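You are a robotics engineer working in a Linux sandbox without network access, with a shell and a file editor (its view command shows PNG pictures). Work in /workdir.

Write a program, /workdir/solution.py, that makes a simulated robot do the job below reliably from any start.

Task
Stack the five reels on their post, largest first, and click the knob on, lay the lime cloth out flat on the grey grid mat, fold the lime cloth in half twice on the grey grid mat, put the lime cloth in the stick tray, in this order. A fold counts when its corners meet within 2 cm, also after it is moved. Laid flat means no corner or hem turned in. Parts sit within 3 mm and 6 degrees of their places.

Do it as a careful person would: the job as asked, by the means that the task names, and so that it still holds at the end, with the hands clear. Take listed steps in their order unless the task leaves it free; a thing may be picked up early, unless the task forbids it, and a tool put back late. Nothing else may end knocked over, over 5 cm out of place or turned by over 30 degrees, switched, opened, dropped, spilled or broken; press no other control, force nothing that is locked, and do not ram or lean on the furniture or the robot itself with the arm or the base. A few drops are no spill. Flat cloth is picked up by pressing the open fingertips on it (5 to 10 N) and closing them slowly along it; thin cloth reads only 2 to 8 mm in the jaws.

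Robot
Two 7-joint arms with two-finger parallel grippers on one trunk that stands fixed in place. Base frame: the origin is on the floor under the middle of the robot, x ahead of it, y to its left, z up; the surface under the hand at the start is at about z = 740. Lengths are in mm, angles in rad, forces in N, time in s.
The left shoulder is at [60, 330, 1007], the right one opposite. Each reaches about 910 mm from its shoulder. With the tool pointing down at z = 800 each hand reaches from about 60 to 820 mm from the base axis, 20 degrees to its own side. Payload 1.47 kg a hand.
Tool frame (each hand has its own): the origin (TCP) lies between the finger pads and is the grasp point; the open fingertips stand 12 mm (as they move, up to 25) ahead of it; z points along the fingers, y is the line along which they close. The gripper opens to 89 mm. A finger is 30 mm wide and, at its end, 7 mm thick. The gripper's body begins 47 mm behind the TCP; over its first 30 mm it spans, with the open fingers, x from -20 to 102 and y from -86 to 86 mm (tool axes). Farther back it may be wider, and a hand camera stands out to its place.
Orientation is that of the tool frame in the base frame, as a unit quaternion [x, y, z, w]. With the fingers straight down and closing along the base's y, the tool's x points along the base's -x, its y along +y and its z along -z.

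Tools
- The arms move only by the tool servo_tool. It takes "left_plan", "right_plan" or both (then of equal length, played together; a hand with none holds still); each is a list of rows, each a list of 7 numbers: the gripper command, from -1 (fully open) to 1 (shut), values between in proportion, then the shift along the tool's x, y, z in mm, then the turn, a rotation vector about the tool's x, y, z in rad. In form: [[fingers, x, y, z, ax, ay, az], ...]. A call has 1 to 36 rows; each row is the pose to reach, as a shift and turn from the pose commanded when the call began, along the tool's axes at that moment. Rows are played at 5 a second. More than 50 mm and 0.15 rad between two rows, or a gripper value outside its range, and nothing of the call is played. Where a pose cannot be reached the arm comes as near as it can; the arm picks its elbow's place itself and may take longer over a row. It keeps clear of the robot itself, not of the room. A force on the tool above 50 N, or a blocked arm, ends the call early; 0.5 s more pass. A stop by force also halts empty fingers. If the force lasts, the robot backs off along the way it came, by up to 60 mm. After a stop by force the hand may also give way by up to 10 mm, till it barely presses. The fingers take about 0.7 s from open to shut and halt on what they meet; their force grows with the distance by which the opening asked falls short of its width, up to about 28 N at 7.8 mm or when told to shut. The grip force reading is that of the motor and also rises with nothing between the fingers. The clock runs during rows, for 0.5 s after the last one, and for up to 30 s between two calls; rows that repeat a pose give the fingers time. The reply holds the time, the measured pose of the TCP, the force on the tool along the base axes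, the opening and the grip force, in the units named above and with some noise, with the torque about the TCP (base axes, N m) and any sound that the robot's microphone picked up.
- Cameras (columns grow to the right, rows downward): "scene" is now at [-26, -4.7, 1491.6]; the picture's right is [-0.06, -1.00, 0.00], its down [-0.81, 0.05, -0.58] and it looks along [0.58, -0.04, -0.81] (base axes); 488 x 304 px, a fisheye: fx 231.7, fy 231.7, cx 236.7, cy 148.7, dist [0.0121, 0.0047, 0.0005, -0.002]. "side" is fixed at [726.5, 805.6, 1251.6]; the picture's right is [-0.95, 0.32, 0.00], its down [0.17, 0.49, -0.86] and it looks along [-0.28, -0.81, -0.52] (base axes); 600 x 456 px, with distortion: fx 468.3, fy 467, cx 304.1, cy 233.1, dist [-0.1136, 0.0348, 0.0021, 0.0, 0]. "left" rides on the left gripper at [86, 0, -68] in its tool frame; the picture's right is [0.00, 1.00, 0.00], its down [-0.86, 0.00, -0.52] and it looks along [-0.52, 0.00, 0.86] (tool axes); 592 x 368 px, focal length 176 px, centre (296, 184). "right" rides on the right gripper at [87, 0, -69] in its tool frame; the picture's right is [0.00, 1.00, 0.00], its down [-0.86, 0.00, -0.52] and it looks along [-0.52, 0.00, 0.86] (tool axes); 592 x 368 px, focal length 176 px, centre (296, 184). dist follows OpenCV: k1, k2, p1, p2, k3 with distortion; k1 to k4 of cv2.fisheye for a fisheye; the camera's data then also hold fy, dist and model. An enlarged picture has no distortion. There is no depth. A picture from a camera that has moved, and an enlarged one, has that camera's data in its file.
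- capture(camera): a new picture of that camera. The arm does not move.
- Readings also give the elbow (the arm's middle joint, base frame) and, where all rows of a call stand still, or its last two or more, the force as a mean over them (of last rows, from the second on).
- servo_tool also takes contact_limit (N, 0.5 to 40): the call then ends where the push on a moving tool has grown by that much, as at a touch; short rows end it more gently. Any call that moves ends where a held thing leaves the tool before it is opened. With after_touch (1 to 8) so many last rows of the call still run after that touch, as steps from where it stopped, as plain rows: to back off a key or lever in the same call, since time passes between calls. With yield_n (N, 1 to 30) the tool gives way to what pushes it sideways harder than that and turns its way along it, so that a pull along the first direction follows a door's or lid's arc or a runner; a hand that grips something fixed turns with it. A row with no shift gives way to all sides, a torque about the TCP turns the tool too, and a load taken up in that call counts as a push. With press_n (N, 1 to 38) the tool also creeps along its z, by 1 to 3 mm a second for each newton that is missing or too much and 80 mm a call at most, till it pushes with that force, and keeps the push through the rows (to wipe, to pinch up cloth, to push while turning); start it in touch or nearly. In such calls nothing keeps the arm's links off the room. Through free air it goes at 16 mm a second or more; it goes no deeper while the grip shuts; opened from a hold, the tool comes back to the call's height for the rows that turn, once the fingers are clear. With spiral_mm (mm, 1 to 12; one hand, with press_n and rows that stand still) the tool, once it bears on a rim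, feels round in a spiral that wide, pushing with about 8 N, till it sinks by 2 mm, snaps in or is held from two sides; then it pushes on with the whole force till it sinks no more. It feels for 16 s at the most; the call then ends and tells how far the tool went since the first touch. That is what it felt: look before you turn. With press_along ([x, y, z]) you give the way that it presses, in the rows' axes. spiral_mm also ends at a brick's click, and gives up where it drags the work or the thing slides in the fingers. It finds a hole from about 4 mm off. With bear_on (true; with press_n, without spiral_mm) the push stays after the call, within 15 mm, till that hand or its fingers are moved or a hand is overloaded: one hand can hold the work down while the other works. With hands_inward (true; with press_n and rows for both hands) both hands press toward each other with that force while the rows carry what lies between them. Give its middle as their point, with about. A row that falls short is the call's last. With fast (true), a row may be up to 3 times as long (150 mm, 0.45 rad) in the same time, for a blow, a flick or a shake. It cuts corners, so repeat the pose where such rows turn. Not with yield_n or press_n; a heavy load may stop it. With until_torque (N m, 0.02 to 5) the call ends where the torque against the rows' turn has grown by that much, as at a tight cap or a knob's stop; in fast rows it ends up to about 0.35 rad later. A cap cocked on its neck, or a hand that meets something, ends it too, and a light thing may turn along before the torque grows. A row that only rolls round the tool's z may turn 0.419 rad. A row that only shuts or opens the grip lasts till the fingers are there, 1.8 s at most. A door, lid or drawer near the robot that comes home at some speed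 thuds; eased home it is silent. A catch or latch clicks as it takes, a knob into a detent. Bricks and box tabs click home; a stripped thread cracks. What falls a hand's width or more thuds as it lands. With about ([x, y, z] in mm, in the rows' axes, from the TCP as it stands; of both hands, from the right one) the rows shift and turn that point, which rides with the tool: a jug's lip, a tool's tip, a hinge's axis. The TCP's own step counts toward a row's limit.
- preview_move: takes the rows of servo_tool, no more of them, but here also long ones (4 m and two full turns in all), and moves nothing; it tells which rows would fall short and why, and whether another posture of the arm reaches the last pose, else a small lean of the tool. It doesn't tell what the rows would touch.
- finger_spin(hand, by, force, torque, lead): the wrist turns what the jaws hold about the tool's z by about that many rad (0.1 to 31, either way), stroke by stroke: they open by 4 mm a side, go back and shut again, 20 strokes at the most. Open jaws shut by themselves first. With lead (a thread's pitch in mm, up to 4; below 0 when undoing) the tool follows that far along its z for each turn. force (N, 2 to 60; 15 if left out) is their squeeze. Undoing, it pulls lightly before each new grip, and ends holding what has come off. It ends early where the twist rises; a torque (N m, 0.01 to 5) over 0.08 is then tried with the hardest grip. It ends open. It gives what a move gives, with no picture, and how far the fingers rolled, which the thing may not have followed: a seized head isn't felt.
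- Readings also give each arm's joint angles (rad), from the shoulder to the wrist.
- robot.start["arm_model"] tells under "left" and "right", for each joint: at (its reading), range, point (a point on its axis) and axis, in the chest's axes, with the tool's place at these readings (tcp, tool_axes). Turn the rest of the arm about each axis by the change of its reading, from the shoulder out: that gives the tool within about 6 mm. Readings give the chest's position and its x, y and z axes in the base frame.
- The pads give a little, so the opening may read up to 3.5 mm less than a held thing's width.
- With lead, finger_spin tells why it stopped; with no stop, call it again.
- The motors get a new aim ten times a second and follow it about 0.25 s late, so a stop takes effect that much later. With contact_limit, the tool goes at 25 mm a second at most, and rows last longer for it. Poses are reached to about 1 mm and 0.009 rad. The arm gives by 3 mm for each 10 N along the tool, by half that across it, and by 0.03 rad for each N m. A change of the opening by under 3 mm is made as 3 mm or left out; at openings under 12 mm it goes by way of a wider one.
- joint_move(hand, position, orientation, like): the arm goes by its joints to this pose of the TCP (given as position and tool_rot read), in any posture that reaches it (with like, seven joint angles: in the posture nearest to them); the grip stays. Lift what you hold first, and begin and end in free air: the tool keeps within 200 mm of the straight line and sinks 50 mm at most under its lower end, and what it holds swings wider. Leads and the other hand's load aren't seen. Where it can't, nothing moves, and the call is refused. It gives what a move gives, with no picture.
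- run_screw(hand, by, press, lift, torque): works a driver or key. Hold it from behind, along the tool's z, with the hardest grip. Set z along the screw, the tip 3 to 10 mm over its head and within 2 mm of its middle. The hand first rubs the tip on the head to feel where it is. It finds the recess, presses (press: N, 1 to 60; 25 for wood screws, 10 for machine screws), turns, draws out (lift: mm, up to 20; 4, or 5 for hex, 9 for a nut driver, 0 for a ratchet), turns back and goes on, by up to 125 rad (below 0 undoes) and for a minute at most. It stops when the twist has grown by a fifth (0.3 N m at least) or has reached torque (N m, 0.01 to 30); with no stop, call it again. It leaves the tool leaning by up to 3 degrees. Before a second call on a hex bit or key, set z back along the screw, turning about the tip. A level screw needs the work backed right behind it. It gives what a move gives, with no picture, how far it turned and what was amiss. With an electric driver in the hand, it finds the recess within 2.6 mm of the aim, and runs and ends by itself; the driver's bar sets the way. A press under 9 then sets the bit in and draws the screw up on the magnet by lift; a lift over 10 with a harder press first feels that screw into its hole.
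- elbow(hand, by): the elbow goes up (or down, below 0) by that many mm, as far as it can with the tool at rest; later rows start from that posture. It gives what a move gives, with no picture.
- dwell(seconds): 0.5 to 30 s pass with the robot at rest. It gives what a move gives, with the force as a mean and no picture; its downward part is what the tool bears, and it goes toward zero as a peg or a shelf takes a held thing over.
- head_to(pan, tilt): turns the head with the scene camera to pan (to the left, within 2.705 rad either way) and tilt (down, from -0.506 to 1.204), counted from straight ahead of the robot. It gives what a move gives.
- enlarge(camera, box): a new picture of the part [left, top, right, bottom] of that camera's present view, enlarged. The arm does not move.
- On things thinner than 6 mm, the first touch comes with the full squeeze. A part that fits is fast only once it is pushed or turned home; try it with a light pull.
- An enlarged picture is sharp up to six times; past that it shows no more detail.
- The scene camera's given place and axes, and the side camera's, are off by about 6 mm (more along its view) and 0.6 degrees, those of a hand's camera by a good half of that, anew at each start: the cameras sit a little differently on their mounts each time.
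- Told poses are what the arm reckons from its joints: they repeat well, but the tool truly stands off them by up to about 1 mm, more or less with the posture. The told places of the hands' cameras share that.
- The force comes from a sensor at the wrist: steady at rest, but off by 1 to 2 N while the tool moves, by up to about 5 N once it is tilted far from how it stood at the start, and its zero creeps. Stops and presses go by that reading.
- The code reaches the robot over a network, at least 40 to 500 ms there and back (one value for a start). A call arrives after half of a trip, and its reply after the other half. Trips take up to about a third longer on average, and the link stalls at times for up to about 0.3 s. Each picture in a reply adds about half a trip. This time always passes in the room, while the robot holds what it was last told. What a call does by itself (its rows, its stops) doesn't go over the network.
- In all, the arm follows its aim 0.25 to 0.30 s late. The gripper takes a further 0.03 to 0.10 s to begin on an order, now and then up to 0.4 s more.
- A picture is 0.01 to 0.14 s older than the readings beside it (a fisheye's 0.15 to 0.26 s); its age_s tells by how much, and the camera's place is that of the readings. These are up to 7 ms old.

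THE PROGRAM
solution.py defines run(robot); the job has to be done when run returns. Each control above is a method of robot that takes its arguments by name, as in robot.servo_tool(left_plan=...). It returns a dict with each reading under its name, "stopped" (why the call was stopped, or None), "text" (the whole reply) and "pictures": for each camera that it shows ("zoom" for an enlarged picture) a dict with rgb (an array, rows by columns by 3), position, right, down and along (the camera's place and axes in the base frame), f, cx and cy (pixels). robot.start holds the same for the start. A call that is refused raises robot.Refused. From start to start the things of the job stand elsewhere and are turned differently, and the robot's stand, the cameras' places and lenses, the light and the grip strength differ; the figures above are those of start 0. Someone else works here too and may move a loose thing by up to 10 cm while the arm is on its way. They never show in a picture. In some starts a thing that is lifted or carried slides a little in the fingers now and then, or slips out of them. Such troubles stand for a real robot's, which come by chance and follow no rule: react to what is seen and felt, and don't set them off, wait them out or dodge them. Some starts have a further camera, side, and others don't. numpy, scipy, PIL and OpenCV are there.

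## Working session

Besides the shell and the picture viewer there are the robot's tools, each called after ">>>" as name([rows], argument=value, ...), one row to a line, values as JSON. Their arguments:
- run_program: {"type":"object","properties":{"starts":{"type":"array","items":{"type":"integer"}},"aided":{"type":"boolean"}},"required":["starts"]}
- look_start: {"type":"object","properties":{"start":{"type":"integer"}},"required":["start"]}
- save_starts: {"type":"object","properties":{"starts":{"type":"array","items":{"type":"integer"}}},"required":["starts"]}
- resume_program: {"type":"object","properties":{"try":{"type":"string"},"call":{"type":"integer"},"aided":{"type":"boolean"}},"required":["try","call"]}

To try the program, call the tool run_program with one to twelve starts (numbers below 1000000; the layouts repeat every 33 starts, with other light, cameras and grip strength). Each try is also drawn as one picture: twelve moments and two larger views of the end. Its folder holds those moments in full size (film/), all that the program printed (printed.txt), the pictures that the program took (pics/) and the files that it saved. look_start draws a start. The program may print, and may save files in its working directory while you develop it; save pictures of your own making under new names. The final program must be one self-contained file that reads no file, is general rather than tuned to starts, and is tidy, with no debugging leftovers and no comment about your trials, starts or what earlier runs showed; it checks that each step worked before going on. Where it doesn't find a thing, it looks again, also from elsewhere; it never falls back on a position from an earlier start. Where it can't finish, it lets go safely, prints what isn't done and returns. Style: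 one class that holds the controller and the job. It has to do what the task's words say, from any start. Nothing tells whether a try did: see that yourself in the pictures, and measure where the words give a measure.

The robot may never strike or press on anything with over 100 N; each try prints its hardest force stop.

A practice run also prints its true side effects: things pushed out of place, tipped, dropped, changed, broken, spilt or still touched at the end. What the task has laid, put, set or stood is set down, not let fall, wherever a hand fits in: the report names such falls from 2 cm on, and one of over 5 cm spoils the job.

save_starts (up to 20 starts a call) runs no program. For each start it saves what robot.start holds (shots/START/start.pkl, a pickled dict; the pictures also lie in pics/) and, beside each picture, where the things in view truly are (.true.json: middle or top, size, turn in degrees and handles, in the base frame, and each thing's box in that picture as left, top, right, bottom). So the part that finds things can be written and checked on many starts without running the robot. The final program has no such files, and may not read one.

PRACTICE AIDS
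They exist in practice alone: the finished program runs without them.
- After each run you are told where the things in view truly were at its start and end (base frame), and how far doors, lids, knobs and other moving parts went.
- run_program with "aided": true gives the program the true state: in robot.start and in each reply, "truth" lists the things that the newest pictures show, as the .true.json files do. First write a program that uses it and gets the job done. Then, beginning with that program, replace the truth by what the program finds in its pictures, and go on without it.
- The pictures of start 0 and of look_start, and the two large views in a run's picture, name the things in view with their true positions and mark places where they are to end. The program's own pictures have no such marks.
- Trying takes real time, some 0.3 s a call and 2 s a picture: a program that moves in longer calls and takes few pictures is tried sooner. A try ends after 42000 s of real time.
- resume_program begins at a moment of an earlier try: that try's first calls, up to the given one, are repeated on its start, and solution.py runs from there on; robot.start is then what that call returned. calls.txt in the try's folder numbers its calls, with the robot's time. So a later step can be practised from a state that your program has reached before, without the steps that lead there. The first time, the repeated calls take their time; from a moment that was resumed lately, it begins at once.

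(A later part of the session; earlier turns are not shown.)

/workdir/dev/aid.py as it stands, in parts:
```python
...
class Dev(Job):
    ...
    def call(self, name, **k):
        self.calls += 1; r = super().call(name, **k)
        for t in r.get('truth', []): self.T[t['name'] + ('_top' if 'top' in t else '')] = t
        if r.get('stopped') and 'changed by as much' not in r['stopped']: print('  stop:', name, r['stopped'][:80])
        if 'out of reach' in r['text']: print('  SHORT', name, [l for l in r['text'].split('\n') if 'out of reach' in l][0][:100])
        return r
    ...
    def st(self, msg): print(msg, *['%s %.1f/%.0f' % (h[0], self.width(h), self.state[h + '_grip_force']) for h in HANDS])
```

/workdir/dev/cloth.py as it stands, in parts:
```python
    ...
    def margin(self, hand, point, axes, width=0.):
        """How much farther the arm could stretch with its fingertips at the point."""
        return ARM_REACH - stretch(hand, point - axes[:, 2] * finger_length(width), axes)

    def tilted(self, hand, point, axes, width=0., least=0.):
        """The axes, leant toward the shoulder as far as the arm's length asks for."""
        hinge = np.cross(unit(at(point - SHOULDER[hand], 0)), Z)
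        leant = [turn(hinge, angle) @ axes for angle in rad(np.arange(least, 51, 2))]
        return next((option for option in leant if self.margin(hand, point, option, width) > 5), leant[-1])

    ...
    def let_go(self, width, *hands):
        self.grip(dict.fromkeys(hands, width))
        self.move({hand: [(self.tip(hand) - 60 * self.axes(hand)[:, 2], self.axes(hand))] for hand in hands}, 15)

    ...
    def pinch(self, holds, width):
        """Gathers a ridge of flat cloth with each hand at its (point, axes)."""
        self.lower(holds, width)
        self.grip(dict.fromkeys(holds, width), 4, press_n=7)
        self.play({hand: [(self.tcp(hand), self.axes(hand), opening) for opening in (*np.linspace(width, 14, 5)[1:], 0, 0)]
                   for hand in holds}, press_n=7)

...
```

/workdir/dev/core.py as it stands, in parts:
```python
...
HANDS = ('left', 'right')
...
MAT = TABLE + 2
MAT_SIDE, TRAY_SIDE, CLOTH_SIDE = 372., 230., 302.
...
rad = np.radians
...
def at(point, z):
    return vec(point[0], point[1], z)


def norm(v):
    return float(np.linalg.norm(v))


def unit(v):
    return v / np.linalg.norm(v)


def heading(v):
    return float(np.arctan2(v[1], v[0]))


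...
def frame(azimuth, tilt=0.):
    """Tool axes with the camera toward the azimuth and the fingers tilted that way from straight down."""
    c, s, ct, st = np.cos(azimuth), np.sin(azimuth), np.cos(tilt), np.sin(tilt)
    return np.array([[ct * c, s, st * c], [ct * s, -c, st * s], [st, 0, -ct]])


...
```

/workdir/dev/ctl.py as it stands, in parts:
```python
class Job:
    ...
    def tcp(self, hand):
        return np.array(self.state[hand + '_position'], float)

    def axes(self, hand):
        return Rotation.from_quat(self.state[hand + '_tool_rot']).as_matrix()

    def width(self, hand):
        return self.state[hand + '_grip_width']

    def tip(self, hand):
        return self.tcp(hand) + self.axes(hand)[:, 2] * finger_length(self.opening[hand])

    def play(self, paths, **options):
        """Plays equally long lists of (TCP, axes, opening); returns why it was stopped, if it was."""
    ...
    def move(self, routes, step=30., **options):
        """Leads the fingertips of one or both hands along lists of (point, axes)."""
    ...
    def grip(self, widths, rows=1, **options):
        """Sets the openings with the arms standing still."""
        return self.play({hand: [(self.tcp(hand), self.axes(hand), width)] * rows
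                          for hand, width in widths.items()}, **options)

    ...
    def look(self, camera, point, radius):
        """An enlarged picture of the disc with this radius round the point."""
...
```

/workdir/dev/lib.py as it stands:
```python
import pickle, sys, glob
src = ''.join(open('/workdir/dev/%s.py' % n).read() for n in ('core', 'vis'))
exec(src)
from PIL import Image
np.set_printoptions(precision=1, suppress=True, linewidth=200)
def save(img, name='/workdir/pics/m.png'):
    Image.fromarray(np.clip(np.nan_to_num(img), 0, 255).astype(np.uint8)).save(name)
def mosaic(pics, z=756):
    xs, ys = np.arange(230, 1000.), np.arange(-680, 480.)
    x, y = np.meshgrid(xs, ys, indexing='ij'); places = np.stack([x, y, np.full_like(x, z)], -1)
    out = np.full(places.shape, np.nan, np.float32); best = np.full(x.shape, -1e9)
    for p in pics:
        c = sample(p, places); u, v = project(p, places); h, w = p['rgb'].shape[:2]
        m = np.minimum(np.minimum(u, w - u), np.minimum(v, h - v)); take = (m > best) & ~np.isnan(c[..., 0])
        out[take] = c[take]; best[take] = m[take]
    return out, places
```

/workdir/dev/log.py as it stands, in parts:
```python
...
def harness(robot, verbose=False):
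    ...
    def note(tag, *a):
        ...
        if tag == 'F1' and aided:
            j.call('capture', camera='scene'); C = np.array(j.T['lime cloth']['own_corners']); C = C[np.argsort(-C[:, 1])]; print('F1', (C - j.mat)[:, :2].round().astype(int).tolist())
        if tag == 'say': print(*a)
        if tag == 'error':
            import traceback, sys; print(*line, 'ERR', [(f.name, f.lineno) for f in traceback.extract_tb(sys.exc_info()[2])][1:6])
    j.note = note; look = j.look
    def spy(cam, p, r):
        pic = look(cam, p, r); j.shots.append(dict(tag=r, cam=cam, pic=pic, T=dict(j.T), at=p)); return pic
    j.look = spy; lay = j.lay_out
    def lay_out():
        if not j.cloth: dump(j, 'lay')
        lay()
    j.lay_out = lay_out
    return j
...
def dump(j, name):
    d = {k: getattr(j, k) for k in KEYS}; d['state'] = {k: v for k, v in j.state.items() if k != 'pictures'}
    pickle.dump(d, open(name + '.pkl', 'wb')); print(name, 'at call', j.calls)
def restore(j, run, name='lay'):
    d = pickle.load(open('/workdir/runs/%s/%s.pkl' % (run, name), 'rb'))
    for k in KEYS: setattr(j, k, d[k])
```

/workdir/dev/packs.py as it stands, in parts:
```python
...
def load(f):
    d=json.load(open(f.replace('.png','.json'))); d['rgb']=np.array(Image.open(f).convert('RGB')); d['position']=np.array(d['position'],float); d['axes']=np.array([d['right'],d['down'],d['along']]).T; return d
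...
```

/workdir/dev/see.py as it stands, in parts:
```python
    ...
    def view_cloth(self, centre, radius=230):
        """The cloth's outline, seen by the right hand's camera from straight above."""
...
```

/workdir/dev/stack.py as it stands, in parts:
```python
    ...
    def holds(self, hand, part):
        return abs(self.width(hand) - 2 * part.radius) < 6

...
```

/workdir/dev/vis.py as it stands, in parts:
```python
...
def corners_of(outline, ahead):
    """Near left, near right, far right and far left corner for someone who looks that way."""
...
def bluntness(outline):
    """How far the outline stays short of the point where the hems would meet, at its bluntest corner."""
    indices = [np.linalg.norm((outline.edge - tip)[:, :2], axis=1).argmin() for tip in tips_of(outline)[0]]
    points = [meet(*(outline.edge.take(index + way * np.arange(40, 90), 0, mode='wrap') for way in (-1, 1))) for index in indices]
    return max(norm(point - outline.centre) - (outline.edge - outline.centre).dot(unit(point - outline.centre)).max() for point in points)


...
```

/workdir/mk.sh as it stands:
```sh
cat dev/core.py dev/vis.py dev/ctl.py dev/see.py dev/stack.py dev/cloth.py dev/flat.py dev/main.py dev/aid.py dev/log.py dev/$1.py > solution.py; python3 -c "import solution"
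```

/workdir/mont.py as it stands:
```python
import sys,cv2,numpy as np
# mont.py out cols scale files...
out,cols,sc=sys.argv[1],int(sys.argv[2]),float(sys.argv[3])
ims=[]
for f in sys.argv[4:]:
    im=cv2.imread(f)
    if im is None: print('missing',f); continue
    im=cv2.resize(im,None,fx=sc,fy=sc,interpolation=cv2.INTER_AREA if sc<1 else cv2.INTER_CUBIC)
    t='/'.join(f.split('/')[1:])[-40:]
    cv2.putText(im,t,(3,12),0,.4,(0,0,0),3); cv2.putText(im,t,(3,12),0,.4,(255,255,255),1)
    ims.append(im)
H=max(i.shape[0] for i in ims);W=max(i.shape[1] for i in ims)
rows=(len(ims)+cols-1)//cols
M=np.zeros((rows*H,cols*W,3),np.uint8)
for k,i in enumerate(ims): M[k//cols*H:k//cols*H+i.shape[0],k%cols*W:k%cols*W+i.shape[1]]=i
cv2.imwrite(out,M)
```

View /workdir/pics/m.png

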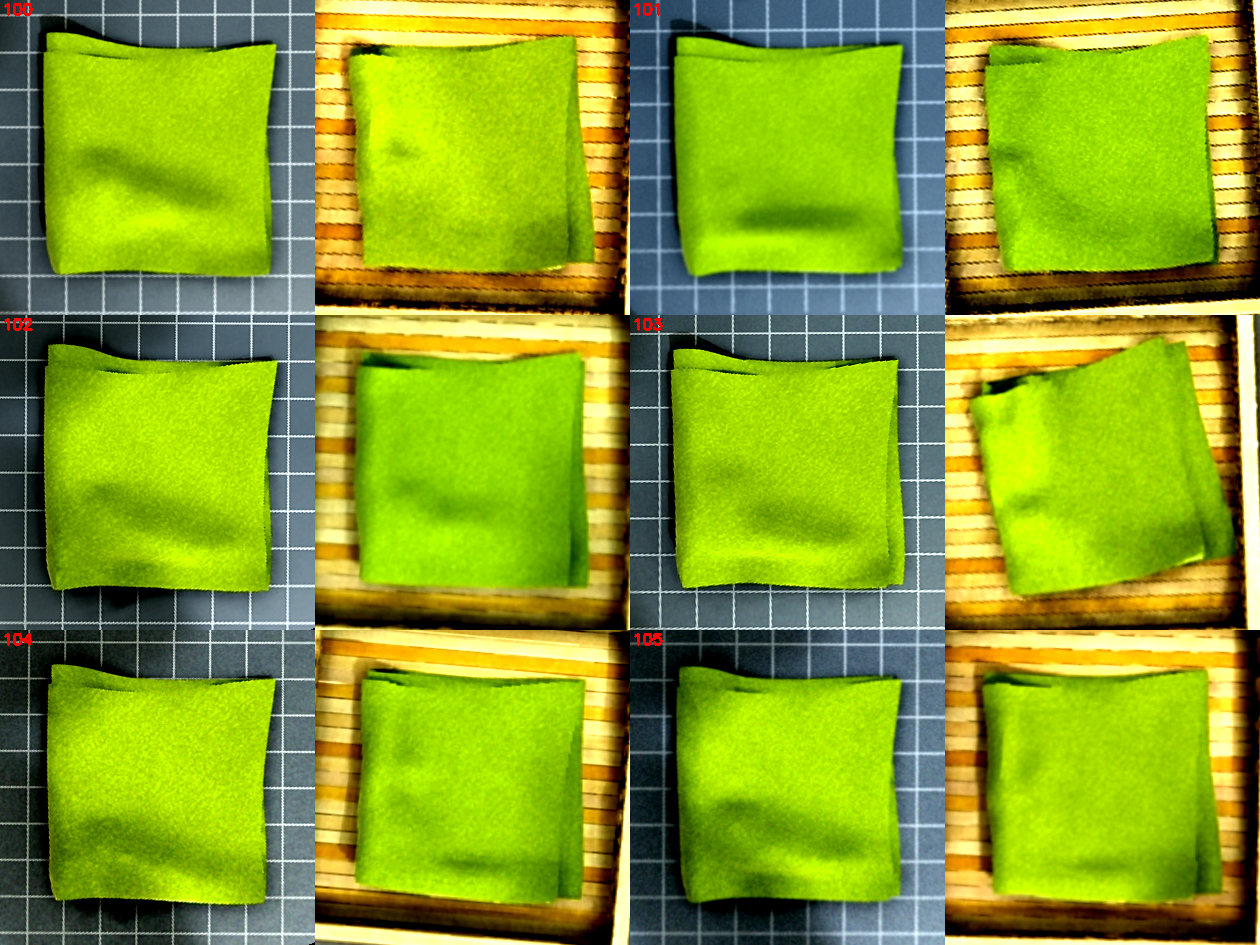

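View /workdir/pics/m2.png

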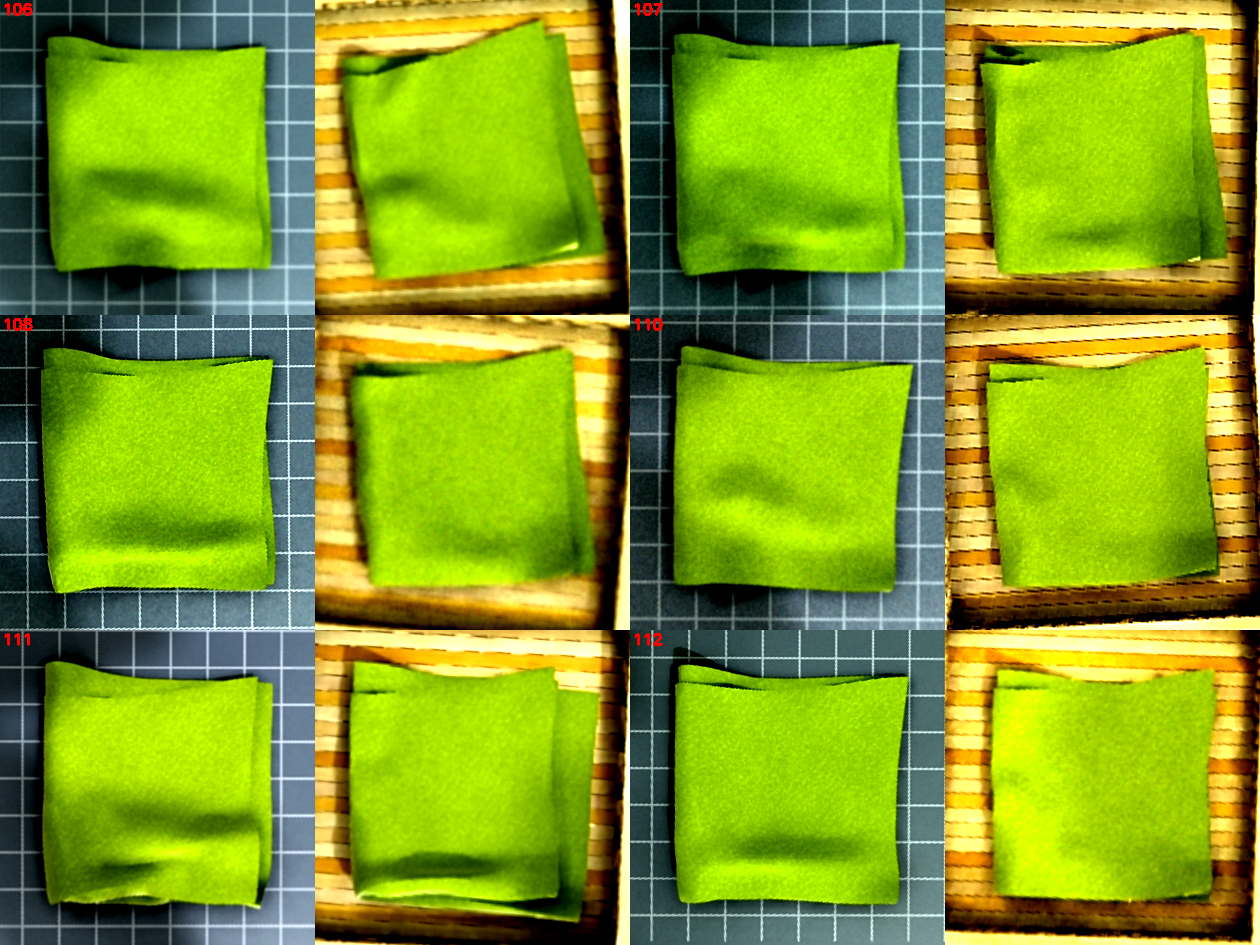

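```bash
cd /workdir && python3 - <<'E'
s=open('dev/log.py').read()
s=s.replace("""    j.look = spy; lay""","""    pinch = j.pinch
    def pinch_spy(holds, width):
        if aided:
            C = np.array(j.T['lime cloth']['own_corners']); o = j.cloth; K = corners_of(o, X)
            C = np.array([C[np.linalg.norm(C - k, axis=1).argmin()] for k in K])
            print('seen-true', (K - C)[:, :2].round(1).tolist(), 'hold', [((holds[h][0] - (C[a] + C[b]) / 2)[:2]).round(1).tolist() for h, a, b in (('left', 0, 3), ('right', 1, 2))], 'pitch %.0f' % np.degrees(np.arccos(-holds['left'][1][2, 2])))
        pinch(holds, width); print('pinched', *['%s %.1f %s' % (h, j.width(h), (j.tip(h) - holds[h][0]).round(1)) for h in HANDS])
    j.pinch = pinch_spy
    j.look = spy; lay""")
open('dev/log.py','w').write(s)
E
sh mk.sh e43
```

```text
(no output)
```

>>> run_program(starts=[111], aided=true)

```text
start 111: the program ran to its end; ended at 409 s after 253 calls; force stops 0; side effects: none; picture: runs/070_start111/film.png
truly, at the start (base frame, mm): ribbon post middle [369.0, 263.0, 794.0], turned -114.0 degrees; purple satin reel middle [910.0, -260.0, 748.0], turned 47.0 degrees; orange satin reel middle [368.0, 34.0, 748.0], turned 105.0 degrees; red satin reel middle [574.0, -345.0, 748.0], turned 5.0 degrees; teal satin reel middle [465.0, 340.0, 748.0], turned 55.0 degrees; pink satin reel middle [588.0, -447.0, 748.0], turned -36.0 degrees; post knob middle [501.0, -344.0, 750.0], turned 179.0 degrees; lime cloth middle [661.0, -49.0, 742.0], its own corners [[448.0, 12.0, 743.0], [596.0, -252.0, 742.0], [862.0, -109.0, 741.0], [716.0, 154.0, 745.0]], 100% lying open; grey grid mat top [635.0, -55.0, 742.0], turned 90.0 degrees; stick tray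 top [674.0, 273.0, 744.0], turned -92.0 degrees; stick tray middle [674.0, 273.0, 752.0], turned -92.0 degrees
truly, at the end (base frame, mm): ribbon post middle [370.0, 263.0, 794.0], turned -113.0 degrees; purple satin reel middle [370.0, 263.0, 764.0], turned 109.0 degrees; orange satin reel middle [370.0, 263.0, 780.0], turned 123.0 degrees; red satin reel middle [370.0, 263.0, 796.0], turned 67.0 degrees; teal satin reel middle [370.0, 262.0, 812.0], turned 37.0 degrees; pink satin reel middle [370.0, 262.0, 828.0], turned 39.0 degrees; post knob middle [370.0, 263.0, 847.0], turned -84.0 degrees; lime cloth middle [672.0, 268.0, 748.0], its own corners [[751.0, 198.0, 747.0], [743.0, 196.0, 745.0], [743.0, 194.0, 746.0], [738.0, 198.0, 747.0]], 27% lying open; grey grid mat top [635.0, -55.0, 742.0], turned 90.0 degrees; stick tray top [674.0, 273.0, 744.0], turned -92.0 degrees; brown shipping carton right bottom flap middle [412.0, 785.0, 745.0], turned to -0.0 degrees (shut 90.0, open 0.0); red tape gun middle [466.0, 594.0, 769.0], turned 10.0 degrees; brown shipping carton back bottom flap middle [408.0, 820.0, 752.0], turned to 0.0 degrees (shut 90.0, open 0.0)
truly, parts that move: brown shipping carton right bottom flap turns from 90 (shut) to 0 (open) degrees: -0 at the start, -0 to -0 on the way, -0 at the end; brown shipping carton back bottom flap turns from 90 (shut) to 0 (open) degrees: 0 at the start, 0 to 0 on the way, 0 at the end; brown shipping carton right top flap turns from 90 (shut) to 0 (open) degrees: -0 at the start, -0 to -0 on the way, -0 at the end
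kno l-60/30 r402 0.57 held 0.54 [1.2 0.2 0. ] rod 0.69 [-0.5 -0.5] gap 3.0 p14 None 848.4 p26 snap 843.8 seat 0.43 [ 1.5 -3.5]
lay at call 182
cloth 299 [306 301 302 303] yaw 29 [26  6] open 1.00 top 745 gap 431 
cloth 299 [304 301 301 302] yaw 0 [-15  18] open 1.00 top 745 gap 431 
seen-true [[0.6, 0.1], [0.7, 1.3], [-0.1, 1.6], [0.2, 1.9]] hold [[1.9, -27.4], [-0.7, 22.1]] pitch 0
pinched left 2.0 [ 1.8 -1.1  1.7] right 2.0 [1.3 0.7 1.8]
F1 [[83, 184], [79, 179], [84, -119], [84, -122]]
pack 152 [163 145 157 153] yaw -0 [ 11 -49] open 0.26 top 770 gap 12 [[6, -6], [-6, -3], [-1, -3]]
stowed 149 [148 147 154 149] yaw 1 [-6 -6] open 0.27 top 765 gap 13 [[8, 2], [-5, 2], [0, -2]]
```

```bash
cd /workdir && cat > dev/e46.py <<'E'

def run(robot):
    j = harness(robot); print({k: v for k, v in robot.start.items() if k.endswith(('position', 'width', 'ft_force'))})
    for cam in ('scene', 'side', 'left', 'right'):
        try: r = j.call('capture', camera=cam)
        except robot.Refused: continue
        Image.fromarray(r['pictures'][cam]['rgb']).save('v_%s.png' % cam)
    print(j.T['lime cloth']['own_corners'])
E
sh mk.sh e46
```

```text
(no output)
```

>>> resume_program(try="069_start111", call=218, aided=true)

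```text
start 111: the program ran to its end; ended at 323 s after 4 calls; force stops 0; side effects: rc cloth is still touched; picture: runs/071_start111/film.png
truly, at the start (base frame, mm): ribbon post middle [369.0, 263.0, 794.0], turned -114.0 degrees; purple satin reel middle [910.0, -260.0, 748.0], turned 47.0 degrees; orange satin reel middle [368.0, 34.0, 748.0], turned 105.0 degrees; red satin reel middle [574.0, -345.0, 748.0], turned 5.0 degrees; teal satin reel middle [465.0, 340.0, 748.0], turned 55.0 degrees; pink satin reel middle [588.0, -447.0, 748.0], turned -36.0 degrees; post knob middle [501.0, -344.0, 750.0], turned 179.0 degrees; lime cloth middle [661.0, -49.0, 742.0], its own corners [[448.0, 12.0, 743.0], [596.0, -252.0, 742.0], [862.0, -109.0, 741.0], [716.0, 154.0, 745.0]], 100% lying open; grey grid mat top [635.0, -55.0, 742.0], turned 90.0 degrees; stick tray top [674.0, 273.0, 744.0], turned -92.0 degrees; stick tray middle [674.0, 273.0, 752.0], turned -92.0 degrees
truly, at the end (base frame, mm): ribbon post middle [370.0, 262.0, 794.0], turned -114.0 degrees; purple satin reel middle [369.0, 262.0, 764.0], turned 111.0 degrees; orange satin reel middle [370.0, 262.0, 780.0], turned 117.0 degrees; red satin reel middle [370.0, 262.0, 796.0], turned 63.0 degrees; teal satin reel middle [370.0, 262.0, 812.0], turned 43.0 degrees; pink satin reel middle [370.0, 262.0, 828.0], turned 39.0 degrees; post knob middle [370.0, 262.0, 847.0], turned -85.0 degrees; lime cloth middle [620.0, -36.0, 742.0], its own corners [[462.0, 118.0, 743.0], [466.0, -184.0, 743.0], [768.0, -184.0, 743.0], [764.0, 118.0, 745.0]], 100% lying open; grey grid mat top [635.0, -55.0, 742.0], turned 90.0 degrees; stick tray top [674.0, 273.0, 744.0],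 turned -92.0 degrees; stick tray middle [674.0, 273.0, 752.0], turned -92.0 degrees
truly, parts that move: brown shipping carton right bottom flap turns from 90 (shut) to 0 (open) degrees: -0 at the start, -0 to -0 on the way, -0 at the end; brown shipping carton back bottom flap turns from 90 (shut) to 0 (open) degrees: 0 at the start, 0 to 0 on the way, 0 at the end
{'left_position': [614.0, 89.1, 767.4], 'left_ft_force': [-2.4, 0.4, 6.5], 'left_grip_width': 39.6, 'right_position': [616.1, -161.3, 767.3], 'right_ft_force': [-1.3, 0.1, 8.0], 'right_grip_width': 40.4, 'chest position': [-0.2, 0.0, 1006.9]}
[[462.0, 118.0, 743.0], [466.0, -184.0, 743.0], [768.0, -184.0, 743.0], [764.0, 118.0, 745.0]]
```

>>> resume_program(try="069_start111", call=219, aided=true)

```text
start 111: the program ran to its end; ended at 331 s after 4 calls; force stops 0; side effects: rc cloth is still touched; picture: runs/072_start111/film.png
truly, at the start (base frame, mm): ribbon post middle [369.0, 263.0, 794.0], turned -114.0 degrees; purple satin reel middle [910.0, -260.0, 748.0], turned 47.0 degrees; orange satin reel middle [368.0, 34.0, 748.0], turned 105.0 degrees; red satin reel middle [574.0, -345.0, 748.0], turned 5.0 degrees; teal satin reel middle [465.0, 340.0, 748.0], turned 55.0 degrees; pink satin reel middle [588.0, -447.0, 748.0], turned -36.0 degrees; post knob middle [501.0, -344.0, 750.0], turned 179.0 degrees; lime cloth middle [661.0, -49.0, 742.0], its own corners [[448.0, 12.0, 743.0], [596.0, -252.0, 742.0], [862.0, -109.0, 741.0], [716.0, 154.0, 745.0]], 100% lying open; grey grid mat top [635.0, -55.0, 742.0], turned 90.0 degrees; stick tray top [674.0, 273.0, 744.0], turned -92.0 degrees; stick tray middle [674.0, 273.0, 752.0], turned -92.0 degrees
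truly, at the end (base frame, mm): ribbon post middle [370.0, 262.0, 794.0], turned -114.0 degrees; purple satin reel middle [369.0, 262.0, 764.0], turned 111.0 degrees; orange satin reel middle [370.0, 262.0, 780.0], turned 117.0 degrees; red satin reel middle [370.0, 262.0, 796.0], turned 63.0 degrees; teal satin reel middle [370.0, 262.0, 812.0], turned 43.0 degrees; pink satin reel middle [370.0, 262.0, 828.0], turned 39.0 degrees; post knob middle [370.0, 262.0, 847.0], turned -85.0 degrees; lime cloth middle [621.0, -37.0, 743.0], its own corners [[482.0, 119.0, 743.0], [485.0, -184.0, 743.0], [751.0, -185.0, 743.0], [747.0, 117.0, 745.0]], 91% lying open; grey grid mat top [635.0, -55.0, 742.0], turned 90.0 degrees; stick tray top [674.0, 273.0, 744.0], turned -92.0 degrees; stick tray middle [674.0, 273.0, 752.0], turned -92.0 degrees
{'left_position': [614.8, 88.3, 768.1], 'left_ft_force': [-1.4, -0.6, 5.9], 'left_grip_width': 4.4, 'right_position': [616.8, -160.8, 767.9], 'right_ft_force': [-1.4, 0.2, 8.0], 'right_grip_width': 2.0, 'chest position': [-0.2, 0.0, 1006.9]}
[[482.0, 119.0, 743.0], [485.0, -184.0, 743.0], [751.0, -185.0, 743.0], [747.0, 117.0, 745.0]]
```

>>> resume_program(try="069_start111", call=221, aided=true)

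```text
start 111: the program ran to its end; ended at 343 s after 4 calls; force stops 0; side effects: rc cloth is still touched; picture: runs/073_start111/film.png
truly, at the start (base frame, mm): ribbon post middle [369.0, 263.0, 794.0], turned -114.0 degrees; purple satin reel middle [910.0, -260.0, 748.0], turned 47.0 degrees; orange satin reel middle [368.0, 34.0, 748.0], turned 105.0 degrees; red satin reel middle [574.0, -345.0, 748.0], turned 5.0 degrees; teal satin reel middle [465.0, 340.0, 748.0], turned 55.0 degrees; pink satin reel middle [588.0, -447.0, 748.0], turned -36.0 degrees; post knob middle [501.0, -344.0, 750.0], turned 179.0 degrees; lime cloth middle [661.0, -49.0, 742.0], its own corners [[448.0, 12.0, 743.0], [596.0, -252.0, 742.0], [862.0, -109.0, 741.0], [716.0, 154.0, 745.0]], 100% lying open; grey grid mat top [635.0, -55.0, 742.0], turned 90.0 degrees; stick tray top [674.0, 273.0, 744.0], turned -92.0 degrees; stick tray middle [674.0, 273.0, 752.0], turned -92.0 degrees
truly, at the end (base frame, mm): ribbon post middle [370.0, 262.0, 794.0], turned -114.0 degrees; purple satin reel middle [369.0, 262.0, 764.0], turned 111.0 degrees; orange satin reel middle [370.0, 262.0, 780.0], turned 117.0 degrees; red satin reel middle [370.0, 262.0, 796.0], turned 63.0 degrees; teal satin reel middle [370.0, 262.0, 812.0], turned 43.0 degrees; pink satin reel middle [370.0, 262.0, 828.0], turned 39.0 degrees; post knob middle [370.0, 262.0, 847.0], turned -85.0 degrees; lime cloth middle [648.0, -30.0, 744.0], its own corners [[718.0, 127.0, 743.0], [721.0, -176.0, 743.0], [721.0, -177.0, 744.0], [713.0, 124.0, 746.0]], 50% lying open; grey grid mat top [635.0, -55.0, 742.0], turned 90.0 degrees; stick tray top [674.0, 273.0, 744.0],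 turned -92.0 degrees; stick tray middle [674.0, 273.0, 752.0], turned -92.0 degrees
{'left_position': [576.5, 97.2, 773.2], 'left_ft_force': [-0.6, -0.8, -0.5], 'left_grip_width': 2.0, 'right_position': [578.4, -155.1, 772.2], 'right_ft_force': [0.1, 0.3, 0.8], 'right_grip_width': 2.0, 'chest position': [0.1, 0.0, 1006.9]}
[[718.0, 127.0, 743.0], [721.0, -176.0, 743.0], [721.0, -177.0, 744.0], [713.0, 124.0, 746.0]]
```

>>> resume_program(try="069_start111", call=225, aided=true)

```text
start 111: the program ran to its end; ended at 350 s after 4 calls; force stops 0; side effects: rc cloth is still touched; picture: runs/074_start111/film.png
truly, at the start (base frame, mm): ribbon post middle [369.0, 263.0, 794.0], turned -114.0 degrees; purple satin reel middle [910.0, -260.0, 748.0], turned 47.0 degrees; orange satin reel middle [368.0, 34.0, 748.0], turned 105.0 degrees; red satin reel middle [574.0, -345.0, 748.0], turned 5.0 degrees; teal satin reel middle [465.0, 340.0, 748.0], turned 55.0 degrees; pink satin reel middle [588.0, -447.0, 748.0], turned -36.0 degrees; post knob middle [501.0, -344.0, 750.0], turned 179.0 degrees; lime cloth middle [661.0, -49.0, 742.0], its own corners [[448.0, 12.0, 743.0], [596.0, -252.0, 742.0], [862.0, -109.0, 741.0], [716.0, 154.0, 745.0]], 100% lying open; grey grid mat top [635.0, -55.0, 742.0], turned 90.0 degrees; stick tray top [674.0, 273.0, 744.0], turned -92.0 degrees; stick tray middle [674.0, 273.0, 752.0], turned -92.0 degrees
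truly, at the end (base frame, mm): ribbon post middle [370.0, 262.0, 794.0], turned -114.0 degrees; purple satin reel middle [369.0, 262.0, 764.0], turned 111.0 degrees; orange satin reel middle [370.0, 262.0, 780.0], turned 117.0 degrees; red satin reel middle [370.0, 262.0, 796.0], turned 63.0 degrees; teal satin reel middle [370.0, 262.0, 812.0], turned 43.0 degrees; post knob middle [370.0, 262.0, 847.0], turned -85.0 degrees; lime cloth middle [647.0, -29.0, 744.0], its own corners [[718.0, 128.0, 743.0], [721.0, -175.0, 743.0], [721.0, -177.0, 744.0], [713.0, 124.0, 746.0]], 51% lying open; grey grid mat top [635.0, -55.0, 742.0], turned 90.0 degrees; stick tray middle [674.0, 273.0, 752.0], turned -92.0 degrees
{'left_position': [576.6, 97.1, 773.4], 'left_ft_force': [-0.9, -0.3, -0.6], 'left_grip_width': 2.0, 'right_position': [198.8, -629.2, 1065.2], 'right_ft_force': [-0.1, 0.4, 0.2], 'right_grip_width': 18.0, 'chest position': [0.1, 0.0, 1006.9]}
[[718.0, 128.0, 743.0], [721.0, -175.0, 743.0], [721.0, -177.0, 744.0], [713.0, 124.0, 746.0]]
```

>>> resume_program(try="069_start111", call=227, aided=true)

```text
start 111: the program ran to its end; ended at 359 s after 4 calls; force stops 0; side effects: rc cloth is still touched; picture: runs/075_start111/film.png
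truly, at the start (base frame, mm): ribbon post middle [369.0, 263.0, 794.0], turned -114.0 degrees; purple satin reel middle [910.0, -260.0, 748.0], turned 47.0 degrees; orange satin reel middle [368.0, 34.0, 748.0], turned 105.0 degrees; red satin reel middle [574.0, -345.0, 748.0], turned 5.0 degrees; teal satin reel middle [465.0, 340.0, 748.0], turned 55.0 degrees; pink satin reel middle [588.0, -447.0, 748.0], turned -36.0 degrees; post knob middle [501.0, -344.0, 750.0], turned 179.0 degrees; lime cloth middle [661.0, -49.0, 742.0], its own corners [[448.0, 12.0, 743.0], [596.0, -252.0, 742.0], [862.0, -109.0, 741.0], [716.0, 154.0, 745.0]], 100% lying open; grey grid mat top [635.0, -55.0, 742.0], turned 90.0 degrees; stick tray top [674.0, 273.0, 744.0], turned -92.0 degrees; stick tray middle [674.0, 273.0, 752.0], turned -92.0 degrees
truly, at the end (base frame, mm): ribbon post middle [370.0, 262.0, 794.0], turned -114.0 degrees; purple satin reel middle [369.0, 262.0, 764.0], turned 111.0 degrees; orange satin reel middle [370.0, 262.0, 780.0], turned 117.0 degrees; red satin reel middle [370.0, 262.0, 796.0], turned 63.0 degrees; teal satin reel middle [370.0, 262.0, 812.0], turned 43.0 degrees; lime cloth middle [648.0, -104.0, 747.0], its own corners [[719.0, -177.0, 746.0], [720.0, -176.0, 743.0], [720.0, -178.0, 744.0], [714.0, -172.0, 745.0]], 27% lying open; stick tray top [674.0, 273.0, 744.0], turned -92.0 degrees; stick tray middle [674.0, 273.0, 752.0], turned -92.0 degrees
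{'left_position': [569.3, -141.8, 778.3], 'left_ft_force': [-0.7, -0.6, -1.0], 'left_grip_width': 18.0, 'right_position': [199.7, -629.3, 1065.4], 'right_ft_force': [-0.3, 0.2, 0.5], 'right_grip_width': 18.0, 'chest position': [0.1, 0.0, 1006.9]}
[[719.0, -177.0, 746.0], [720.0, -176.0, 743.0], [720.0, -178.0, 744.0], [714.0, -172.0, 745.0]]
```

>>> resume_program(try="069_start111", call=234, aided=true)

```text
start 111: the program ran to its end; ended at 371 s after 4 calls; force stops 0; side effects: none; picture: runs/076_start111/film.png
truly, at the start (base frame, mm): ribbon post middle [369.0, 263.0, 794.0], turned -114.0 degrees; purple satin reel middle [910.0, -260.0, 748.0], turned 47.0 degrees; orange satin reel middle [368.0, 34.0, 748.0], turned 105.0 degrees; red satin reel middle [574.0, -345.0, 748.0], turned 5.0 degrees; teal satin reel middle [465.0, 340.0, 748.0], turned 55.0 degrees; pink satin reel middle [588.0, -447.0, 748.0], turned -36.0 degrees; post knob middle [501.0, -344.0, 750.0], turned 179.0 degrees; lime cloth middle [661.0, -49.0, 742.0], its own corners [[448.0, 12.0, 743.0], [596.0, -252.0, 742.0], [862.0, -109.0, 741.0], [716.0, 154.0, 745.0]], 100% lying open; grey grid mat top [635.0, -55.0, 742.0], turned 90.0 degrees; stick tray top [674.0, 273.0, 744.0], turned -92.0 degrees; stick tray middle [674.0, 273.0, 752.0], turned -92.0 degrees
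truly, at the end (base frame, mm): ribbon post middle [370.0, 262.0, 794.0], turned -114.0 degrees; purple satin reel middle [369.0, 262.0, 764.0], turned 111.0 degrees; orange satin reel middle [370.0, 262.0, 780.0], turned 117.0 degrees; red satin reel middle [370.0, 262.0, 796.0], turned 63.0 degrees; teal satin reel middle [370.0, 262.0, 812.0], turned 43.0 degrees; pink satin reel middle [370.0, 262.0, 828.0], turned 39.0 degrees; post knob middle [370.0, 262.0, 847.0], turned -85.0 degrees; lime cloth middle [648.0, -104.0, 747.0], its own corners [[719.0, -177.0, 746.0], [720.0, -176.0, 743.0], [720.0, -178.0, 744.0], [714.0, -172.0, 745.0]], 27% lying open; grey grid mat top [635.0, -55.0, 742.0], turned 90.0 degrees; stick tray top [674.0, 273.0, 744.0], turned -92.0 degrees; red tape gun middle [466.0, 594.0, 769.0], turned 10.0 degrees; brown shipping carton back bottom flap middle [408.0, 820.0, 752.0], turned to 0.0 degrees (shut 90.0, open 0.0); stick tray middle [674.0, 273.0, 752.0], turned -92.0 degrees
truly, parts that move: brown shipping carton back bottom flap turns from 90 (shut) to 0 (open) degrees: 0 at the start, 0 to 0 on the way, 0 at the end
{'left_position': [199.1, 629.4, 1065.0], 'left_ft_force': [-1.1, -0.5, -0.5], 'left_grip_width': 18.0, 'right_position': [596.1, -118.2, 911.1], 'right_ft_force': [-0.1, 0.0, 0.7], 'right_grip_width': 88.4, 'chest position': [0.1, 0.0, 1006.9]}
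[[719.0, -177.0, 746.0], [720.0, -176.0, 743.0], [720.0, -178.0, 744.0], [714.0, -172.0, 745.0]]
```

```bash
cd /workdir && ls runs/076_start111/pics | tail; tail -8 runs/076_start111/calls.txt; sed -n '216,236p' runs/069_start111/calls.txt | tr '\n' ';'; echo;  sed -n '216,236p' runs/076_start111/calls.txt | tr '\n' ';'; python3 mont.py pics/m.png 2 1 runs/069_start111/pics/271_zoom.png $(ls runs/076_start111/pics/*zoom.png | tail -1) runs/072_start111/v_left.png runs/073_start111/v_left.png
```

```text
277_zoom.json
277_zoom.png
278_scene.json
278_scene.png
279_side.json
279_side.png
280_left.json
280_left.png
281_right.json
281_right.png
231 366.1 s joint_move
232 368.8 s joint_move
233 369.9 s servo_tool
234 370.0 s enlarge
235 370.1 s capture
236 370.3 s capture
237 370.6 s capture
238 370.8 s capture
216 319.5 s servo_tool;217 320.5 s servo_tool;218 322.0 s servo_tool;219 329.4 s servo_tool;220 337.4 s servo_tool;221 341.6 s servo_tool;222 342.7 s servo_tool;223 344.1 s servo_tool;224 345.7 s servo_tool;225 348.9 s joint_move;226 356.7 s servo_tool;227 357.7 s servo_tool;228 360.0 s servo_tool;229 361.4 s servo_tool;230 363.0 s servo_tool;231 367.0 s joint_move;232 370.3 s joint_move;233 372.2 s servo_tool;234 372.2 s enlarge;235 373.4 s servo_tool;236 376.1 s joint_move;
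216 319.5 s servo_tool;217 320.5 s servo_tool;218 322.0 s servo_tool;219 329.4 s servo_tool;220 337.4 s servo_tool;221 341.6 s servo_tool;222 342.7 s servo_tool;223 344.1 s servo_tool;224 345.7 s servo_tool;225 349.1 s joint_move;226 357.0 s servo_tool;227 358.0 s servo_tool;228 359.4 s servo_tool;229 360.9 s servo_tool;230 362.7 s servo_tool;231 366.1 s joint_move;232 368.8 s joint_move;233 369.9 s servo_tool;234 370.0 s enlarge;235 370.1 s capture;236 370.3 s capture;
```

View /workdir/pics/m.png

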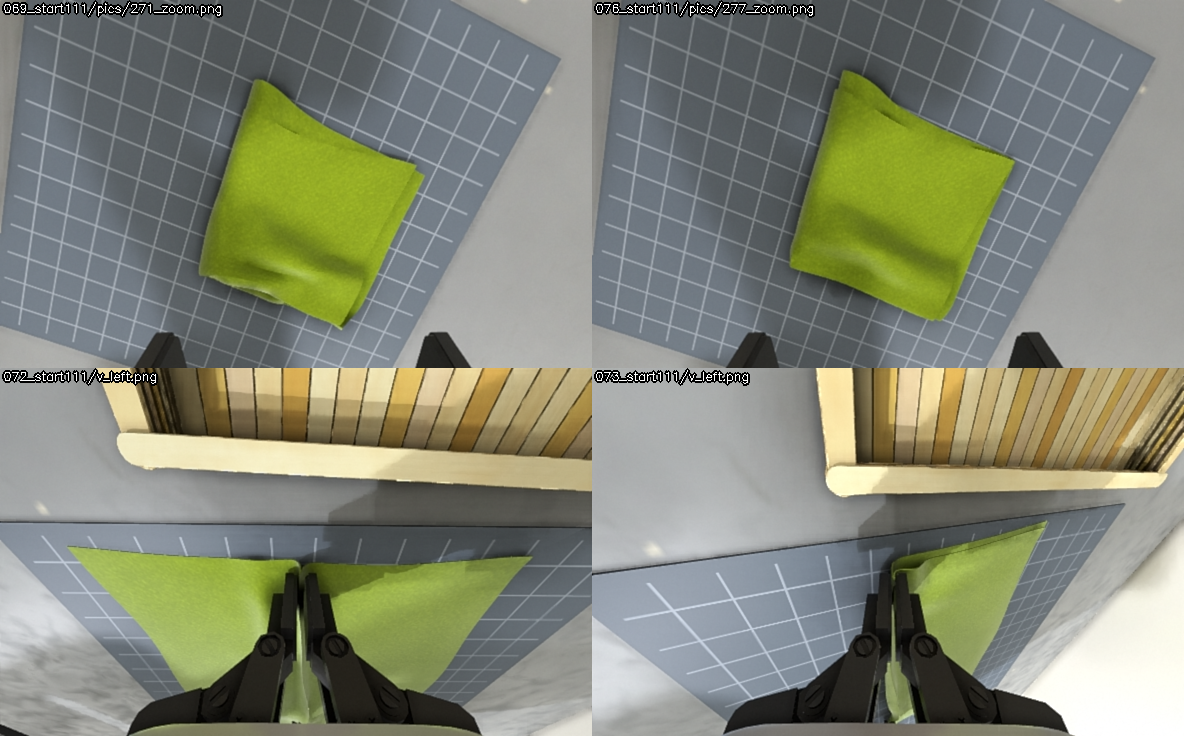

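```bash
cd /workdir
cat > dev/e47.py <<'E'

def which(robot):
    best = []
    for d in sorted(__import__('glob').glob('/workdir/runs/*/lay.pkl')):
        s = pickle.load(open(d, 'rb'))['state']
        best.append((abs(s['clock'] - robot.start['clock']) + norm(np.subtract(s['left_position'], robot.start['left_position'])) + norm(np.subtract(s['right_position'], robot.start['right_position'])), d.split('/')[-2]))
    return min(best)[1]

def hang_lay(self, outline, goal, along_hem, inside, lean, release):
    corners = corners_of(outline, X)[:2]
    left = unit(corners[0] - corners[1]); ahead = np.cross(left, Z)
    holds = {hand: (corner - side * along_hem * left + inside * ahead, frame(heading(ahead))) for hand, corner, side in zip(HANDS, corners, (1, -1))}
    self.pinch(holds, 40)
    half = CLOTH_SIDE / 2 - along_hem
    steps = [(60, 70, 10), (220, 290, 40), (310, 298, 50), (290, 280, 50), (235, 240, 45), (86, 86, lean), (30, 28, lean), (0, 8, lean / 2), (0, 4, 0)]
    routes = {}
    for hand, side in zip(HANDS, (1, -1)):
        routes[hand] = []
        for run, height, tilt in steps:
            point = at(goal + (run - CLOTH_SIDE / 2 + inside) * X + side * half * Y, MAT + height)
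            routes[hand].append((point, self.tilted(hand, point, frame(0, rad(tilt)))))
    over = min(self.margin(hand, *pose) for hand, route in routes.items() for pose in route); print('margin %.0f' % over)
    for hand in HANDS:
        routes[hand] = [(point + min(over - 5, 0) * 1.2 * X * (point[2] > MAT + 200), axes) for point, axes in routes[hand]]
    self.move({h: r[:3] for h, r in routes.items()}, 20); self.st('hang'); self.side(at(self.mat, 880), 600, 'hang')
    self.move({h: r[3:] for h, r in routes.items()}, 14)
    if release == 'press':
        self.grip(dict.fromkeys(HANDS, 0), 3, press_n=2)
        self.play({hand: [(self.tcp(hand), self.axes(hand), opening) for opening in (14, 24, 34, 44)] for hand in HANDS}, press_n=2)
    self.let_go(44, *HANDS)

def run(robot):
    j = harness(robot); restore(j, which(robot)); j.lay_out(); goal = j.mat + 20 * X
    for args in ((26, 13, 25, 'press'), (26, 13, 25, 'free'), (26, 21, 25, 'press'), (26, 21, 25, 'free')):
        hang_lay(j, j.cloth, goal, *args)
        j.cloth = j.view_cloth(j.mat); print(args, 'blunt %.0f' % bluntness(j.cloth)); j.note('cloth', j.cloth)
E
python3 - <<'E'
s=open('/workdir/dev/log.py').read()
a=s.index("        if aided:\n            C = np.array(j.T['lime cloth']"); b=s.index("        pinch(holds, width);")
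s=s[:a]+s[b:]
s=s.replace("pinch(holds, width); print('pinched', *['%s %.1f %s' % (h, j.width(h), (j.tip(h) - holds[h][0]).round(1)) for h in HANDS])","r = pinch(holds, width)\n        if any(abs(j.width(h) - 2) > .5 for h in holds): print('pinched', *['%s %.1f' % (h, j.width(h)) for h in holds])\n        return r")
open('/workdir/dev/log.py','w').write(s)
E
sh mk.sh e47
```

```text
(no output)
```

>>> resume_program(try="070_start111", call=182, aided=true)

```text
start 111: the program ran to its end; ended at 497 s after 115 calls; force stops 0; side effects: none; picture: runs/077_start111/film.png
truly, at the start (base frame, mm): ribbon post middle [369.0, 263.0, 794.0], turned -114.0 degrees; purple satin reel middle [910.0, -260.0, 748.0], turned 47.0 degrees; orange satin reel middle [368.0, 34.0, 748.0], turned 105.0 degrees; red satin reel middle [574.0, -345.0, 748.0], turned 5.0 degrees; teal satin reel middle [465.0, 340.0, 748.0], turned 55.0 degrees; pink satin reel middle [588.0, -447.0, 748.0], turned -36.0 degrees; post knob middle [501.0, -344.0, 750.0], turned 179.0 degrees; lime cloth middle [661.0, -49.0, 742.0], its own corners [[448.0, 12.0, 743.0], [596.0, -252.0, 742.0], [862.0, -109.0, 741.0], [716.0, 154.0, 745.0]], 100% lying open; grey grid mat top [635.0, -55.0, 742.0], turned 90.0 degrees; stick tray top [674.0, 273.0, 744.0], turned -92.0 degrees; stick tray middle [674.0, 273.0, 752.0], turned -92.0 degrees
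truly, at the end (base frame, mm): ribbon post middle [370.0, 263.0, 794.0], turned -113.0 degrees; purple satin reel middle [370.0, 263.0, 764.0], turned 109.0 degrees; orange satin reel middle [370.0, 263.0, 780.0], turned 123.0 degrees; red satin reel middle [370.0, 263.0, 796.0], turned 67.0 degrees; teal satin reel middle [370.0, 262.0, 812.0], turned 37.0 degrees; pink satin reel middle [370.0, 262.0, 828.0], turned 39.0 degrees; post knob middle [370.0, 263.0, 847.0], turned -84.0 degrees; lime cloth middle [659.0, -163.0, 749.0], its own corners [[752.0, -190.0, 751.0], [523.0, -237.0, 743.0], [736.0, -207.0, 755.0], [678.0, -156.0, 743.0]], 36% lying open; grey grid mat top [635.0, -55.0, 742.0], turned 90.0 degrees; stick tray top [674.0, 273.0, 744.0], turned -92.0 degrees; brown shipping carton right bottom flap middle [412.0, 785.0, 745.0], turned to -0.0 degrees (shut 90.0, open 0.0); red tape gun middle [466.0, 594.0, 769.0], turned 10.0 degrees; brown shipping carton back bottom flap middle [408.0, 820.0, 752.0], turned to 0.0 degrees (shut 90.0, open 0.0)
truly, parts that move: brown shipping carton right bottom flap turns from 90 (shut) to 0 (open) degrees: -0 at the start, -0 to -0 on the way, -0 at the end; brown shipping carton back bottom flap turns from 90 (shut) to 0 (open) degrees: 0 at the start, 0 to 0 on the way, 0 at the end
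lay at call 0
cloth 299 [306 301 301 302] yaw 29 [25  6] open 1.00 top 745 gap 431 
cloth 298 [304 299 301 302] yaw 1 [-16  19] open 1.00 top 745 gap 430 
pinched left 0.0 right 2.0
margin 54
hang l 0.0/20 r 2.0/25
(26, 13, 25, 'press') blunt 40
cloth 163 [279  29 229 153] yaw 21 [  53 -104] open 0.35 top 771 gap 266 
REFUSED left [ 529. -164.  918.]
REFUSED left [ 515. -149.  933.]
REFUSED left [466. -98. 950.]
  SHORT servo_tool left hand out of reach, approached as far as the arm can: row 2 (row 2: the arm would meet the other
  SHORT servo_tool left hand out of reach, approached as far as the arm can: row 1 (row 1: the arm would meet the other
pinched left 0.0 right 0.0
margin 54
hang l 0.0/19 r 0.0/20
(26, 13, 25, 'free') blunt 66
cloth 162 [264  36 207 170] yaw 21 [  47 -103] open 0.35 top 770 gap 260 
REFUSED left [ 548. -147.  918.]
REFUSED left [ 525. -124.  933.]
REFUSED left [475. -75. 950.]
  SHORT servo_tool left hand out of reach, approached as far as the arm can: row 3 (row 3: the arm would meet the other
  SHORT servo_tool left hand out of reach, approached as far as the arm can: row 1 (row 1: the arm would meet the other
pinched left 0.0 right 0.8
margin 46
  stop: servo_tool stopped in row 8 (right hand): the held thing left the tool; the commanded pose 
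hang l 0.0/20 r 0.0/21
(26, 21, 25, 'press') blunt 22
cloth 169 [238  95 232 193] yaw -4 [  27 -107] open 0.35 top 779 gap 253 
REFUSED left [ 536. -158.  918.]
REFUSED left [ 516. -136.  933.]
  SHORT servo_tool left hand out of reach, approached as far as the arm can: row 2 (row 2: the arm would meet the other
  SHORT servo_tool left hand out of reach, approached as far as the arm can: row 1 (row 1: the arm would meet the other
pinched left 0.0 right 0.0
margin 46
hang l 0.0/20 r 0.0/19
(26, 21, 25, 'free') blunt 22
cloth 163 [237  73 187 165] yaw 20 [  37 -103] open 0.36 top 770 gap 234
```

```bash
cd /workdir && python3 - <<'E'
s=open('dev/e47.py').read()
head=s[:s.index('def hang_lay')]
open('dev/log.py','a').write(head)
open('dev/e47.py','w').write(s[s.index('def hang_lay')-1:])
E
cat > dev/e48.py <<'E'

def run(robot):
    j = harness(robot); restore(j, which(robot)); j.lay_out(); dump(j, 'flat')
    for n, (a, b, w) in enumerate(((26, 21, 40), (26, 27, 40), (50, 13, 40), (50, 22, 40), (29, 13, 46), (26, 13, 40), (38, 20, 60))):
        corners = corners_of(j.cloth, X)[:2]; left = unit(corners[0] - corners[1]); ahead = np.cross(left, Z)
        holds = {hand: (corner - side * a * left + b * ahead, frame(heading(ahead))) for hand, corner, side in zip(HANDS, corners, (1, -1))}
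        j.pinch(holds, w); j.st((a, b, w))
        j.n += 1; Image.fromarray(j.look('left', j.tip('left'), 70)['rgb']).save('v%02d_pinch.png' % j.n)
        j.play({hand: [(j.tcp(hand), j.axes(hand), opening) for opening in (14, 24, 34, w + 4)] for hand in HANDS}, press_n=4)
        j.let_go(w + 4, *HANDS)
        j.cloth = j.view_cloth(j.mat); j.note('cloth', j.cloth)
E
sh mk.sh e48
```

```text
(no output)
```

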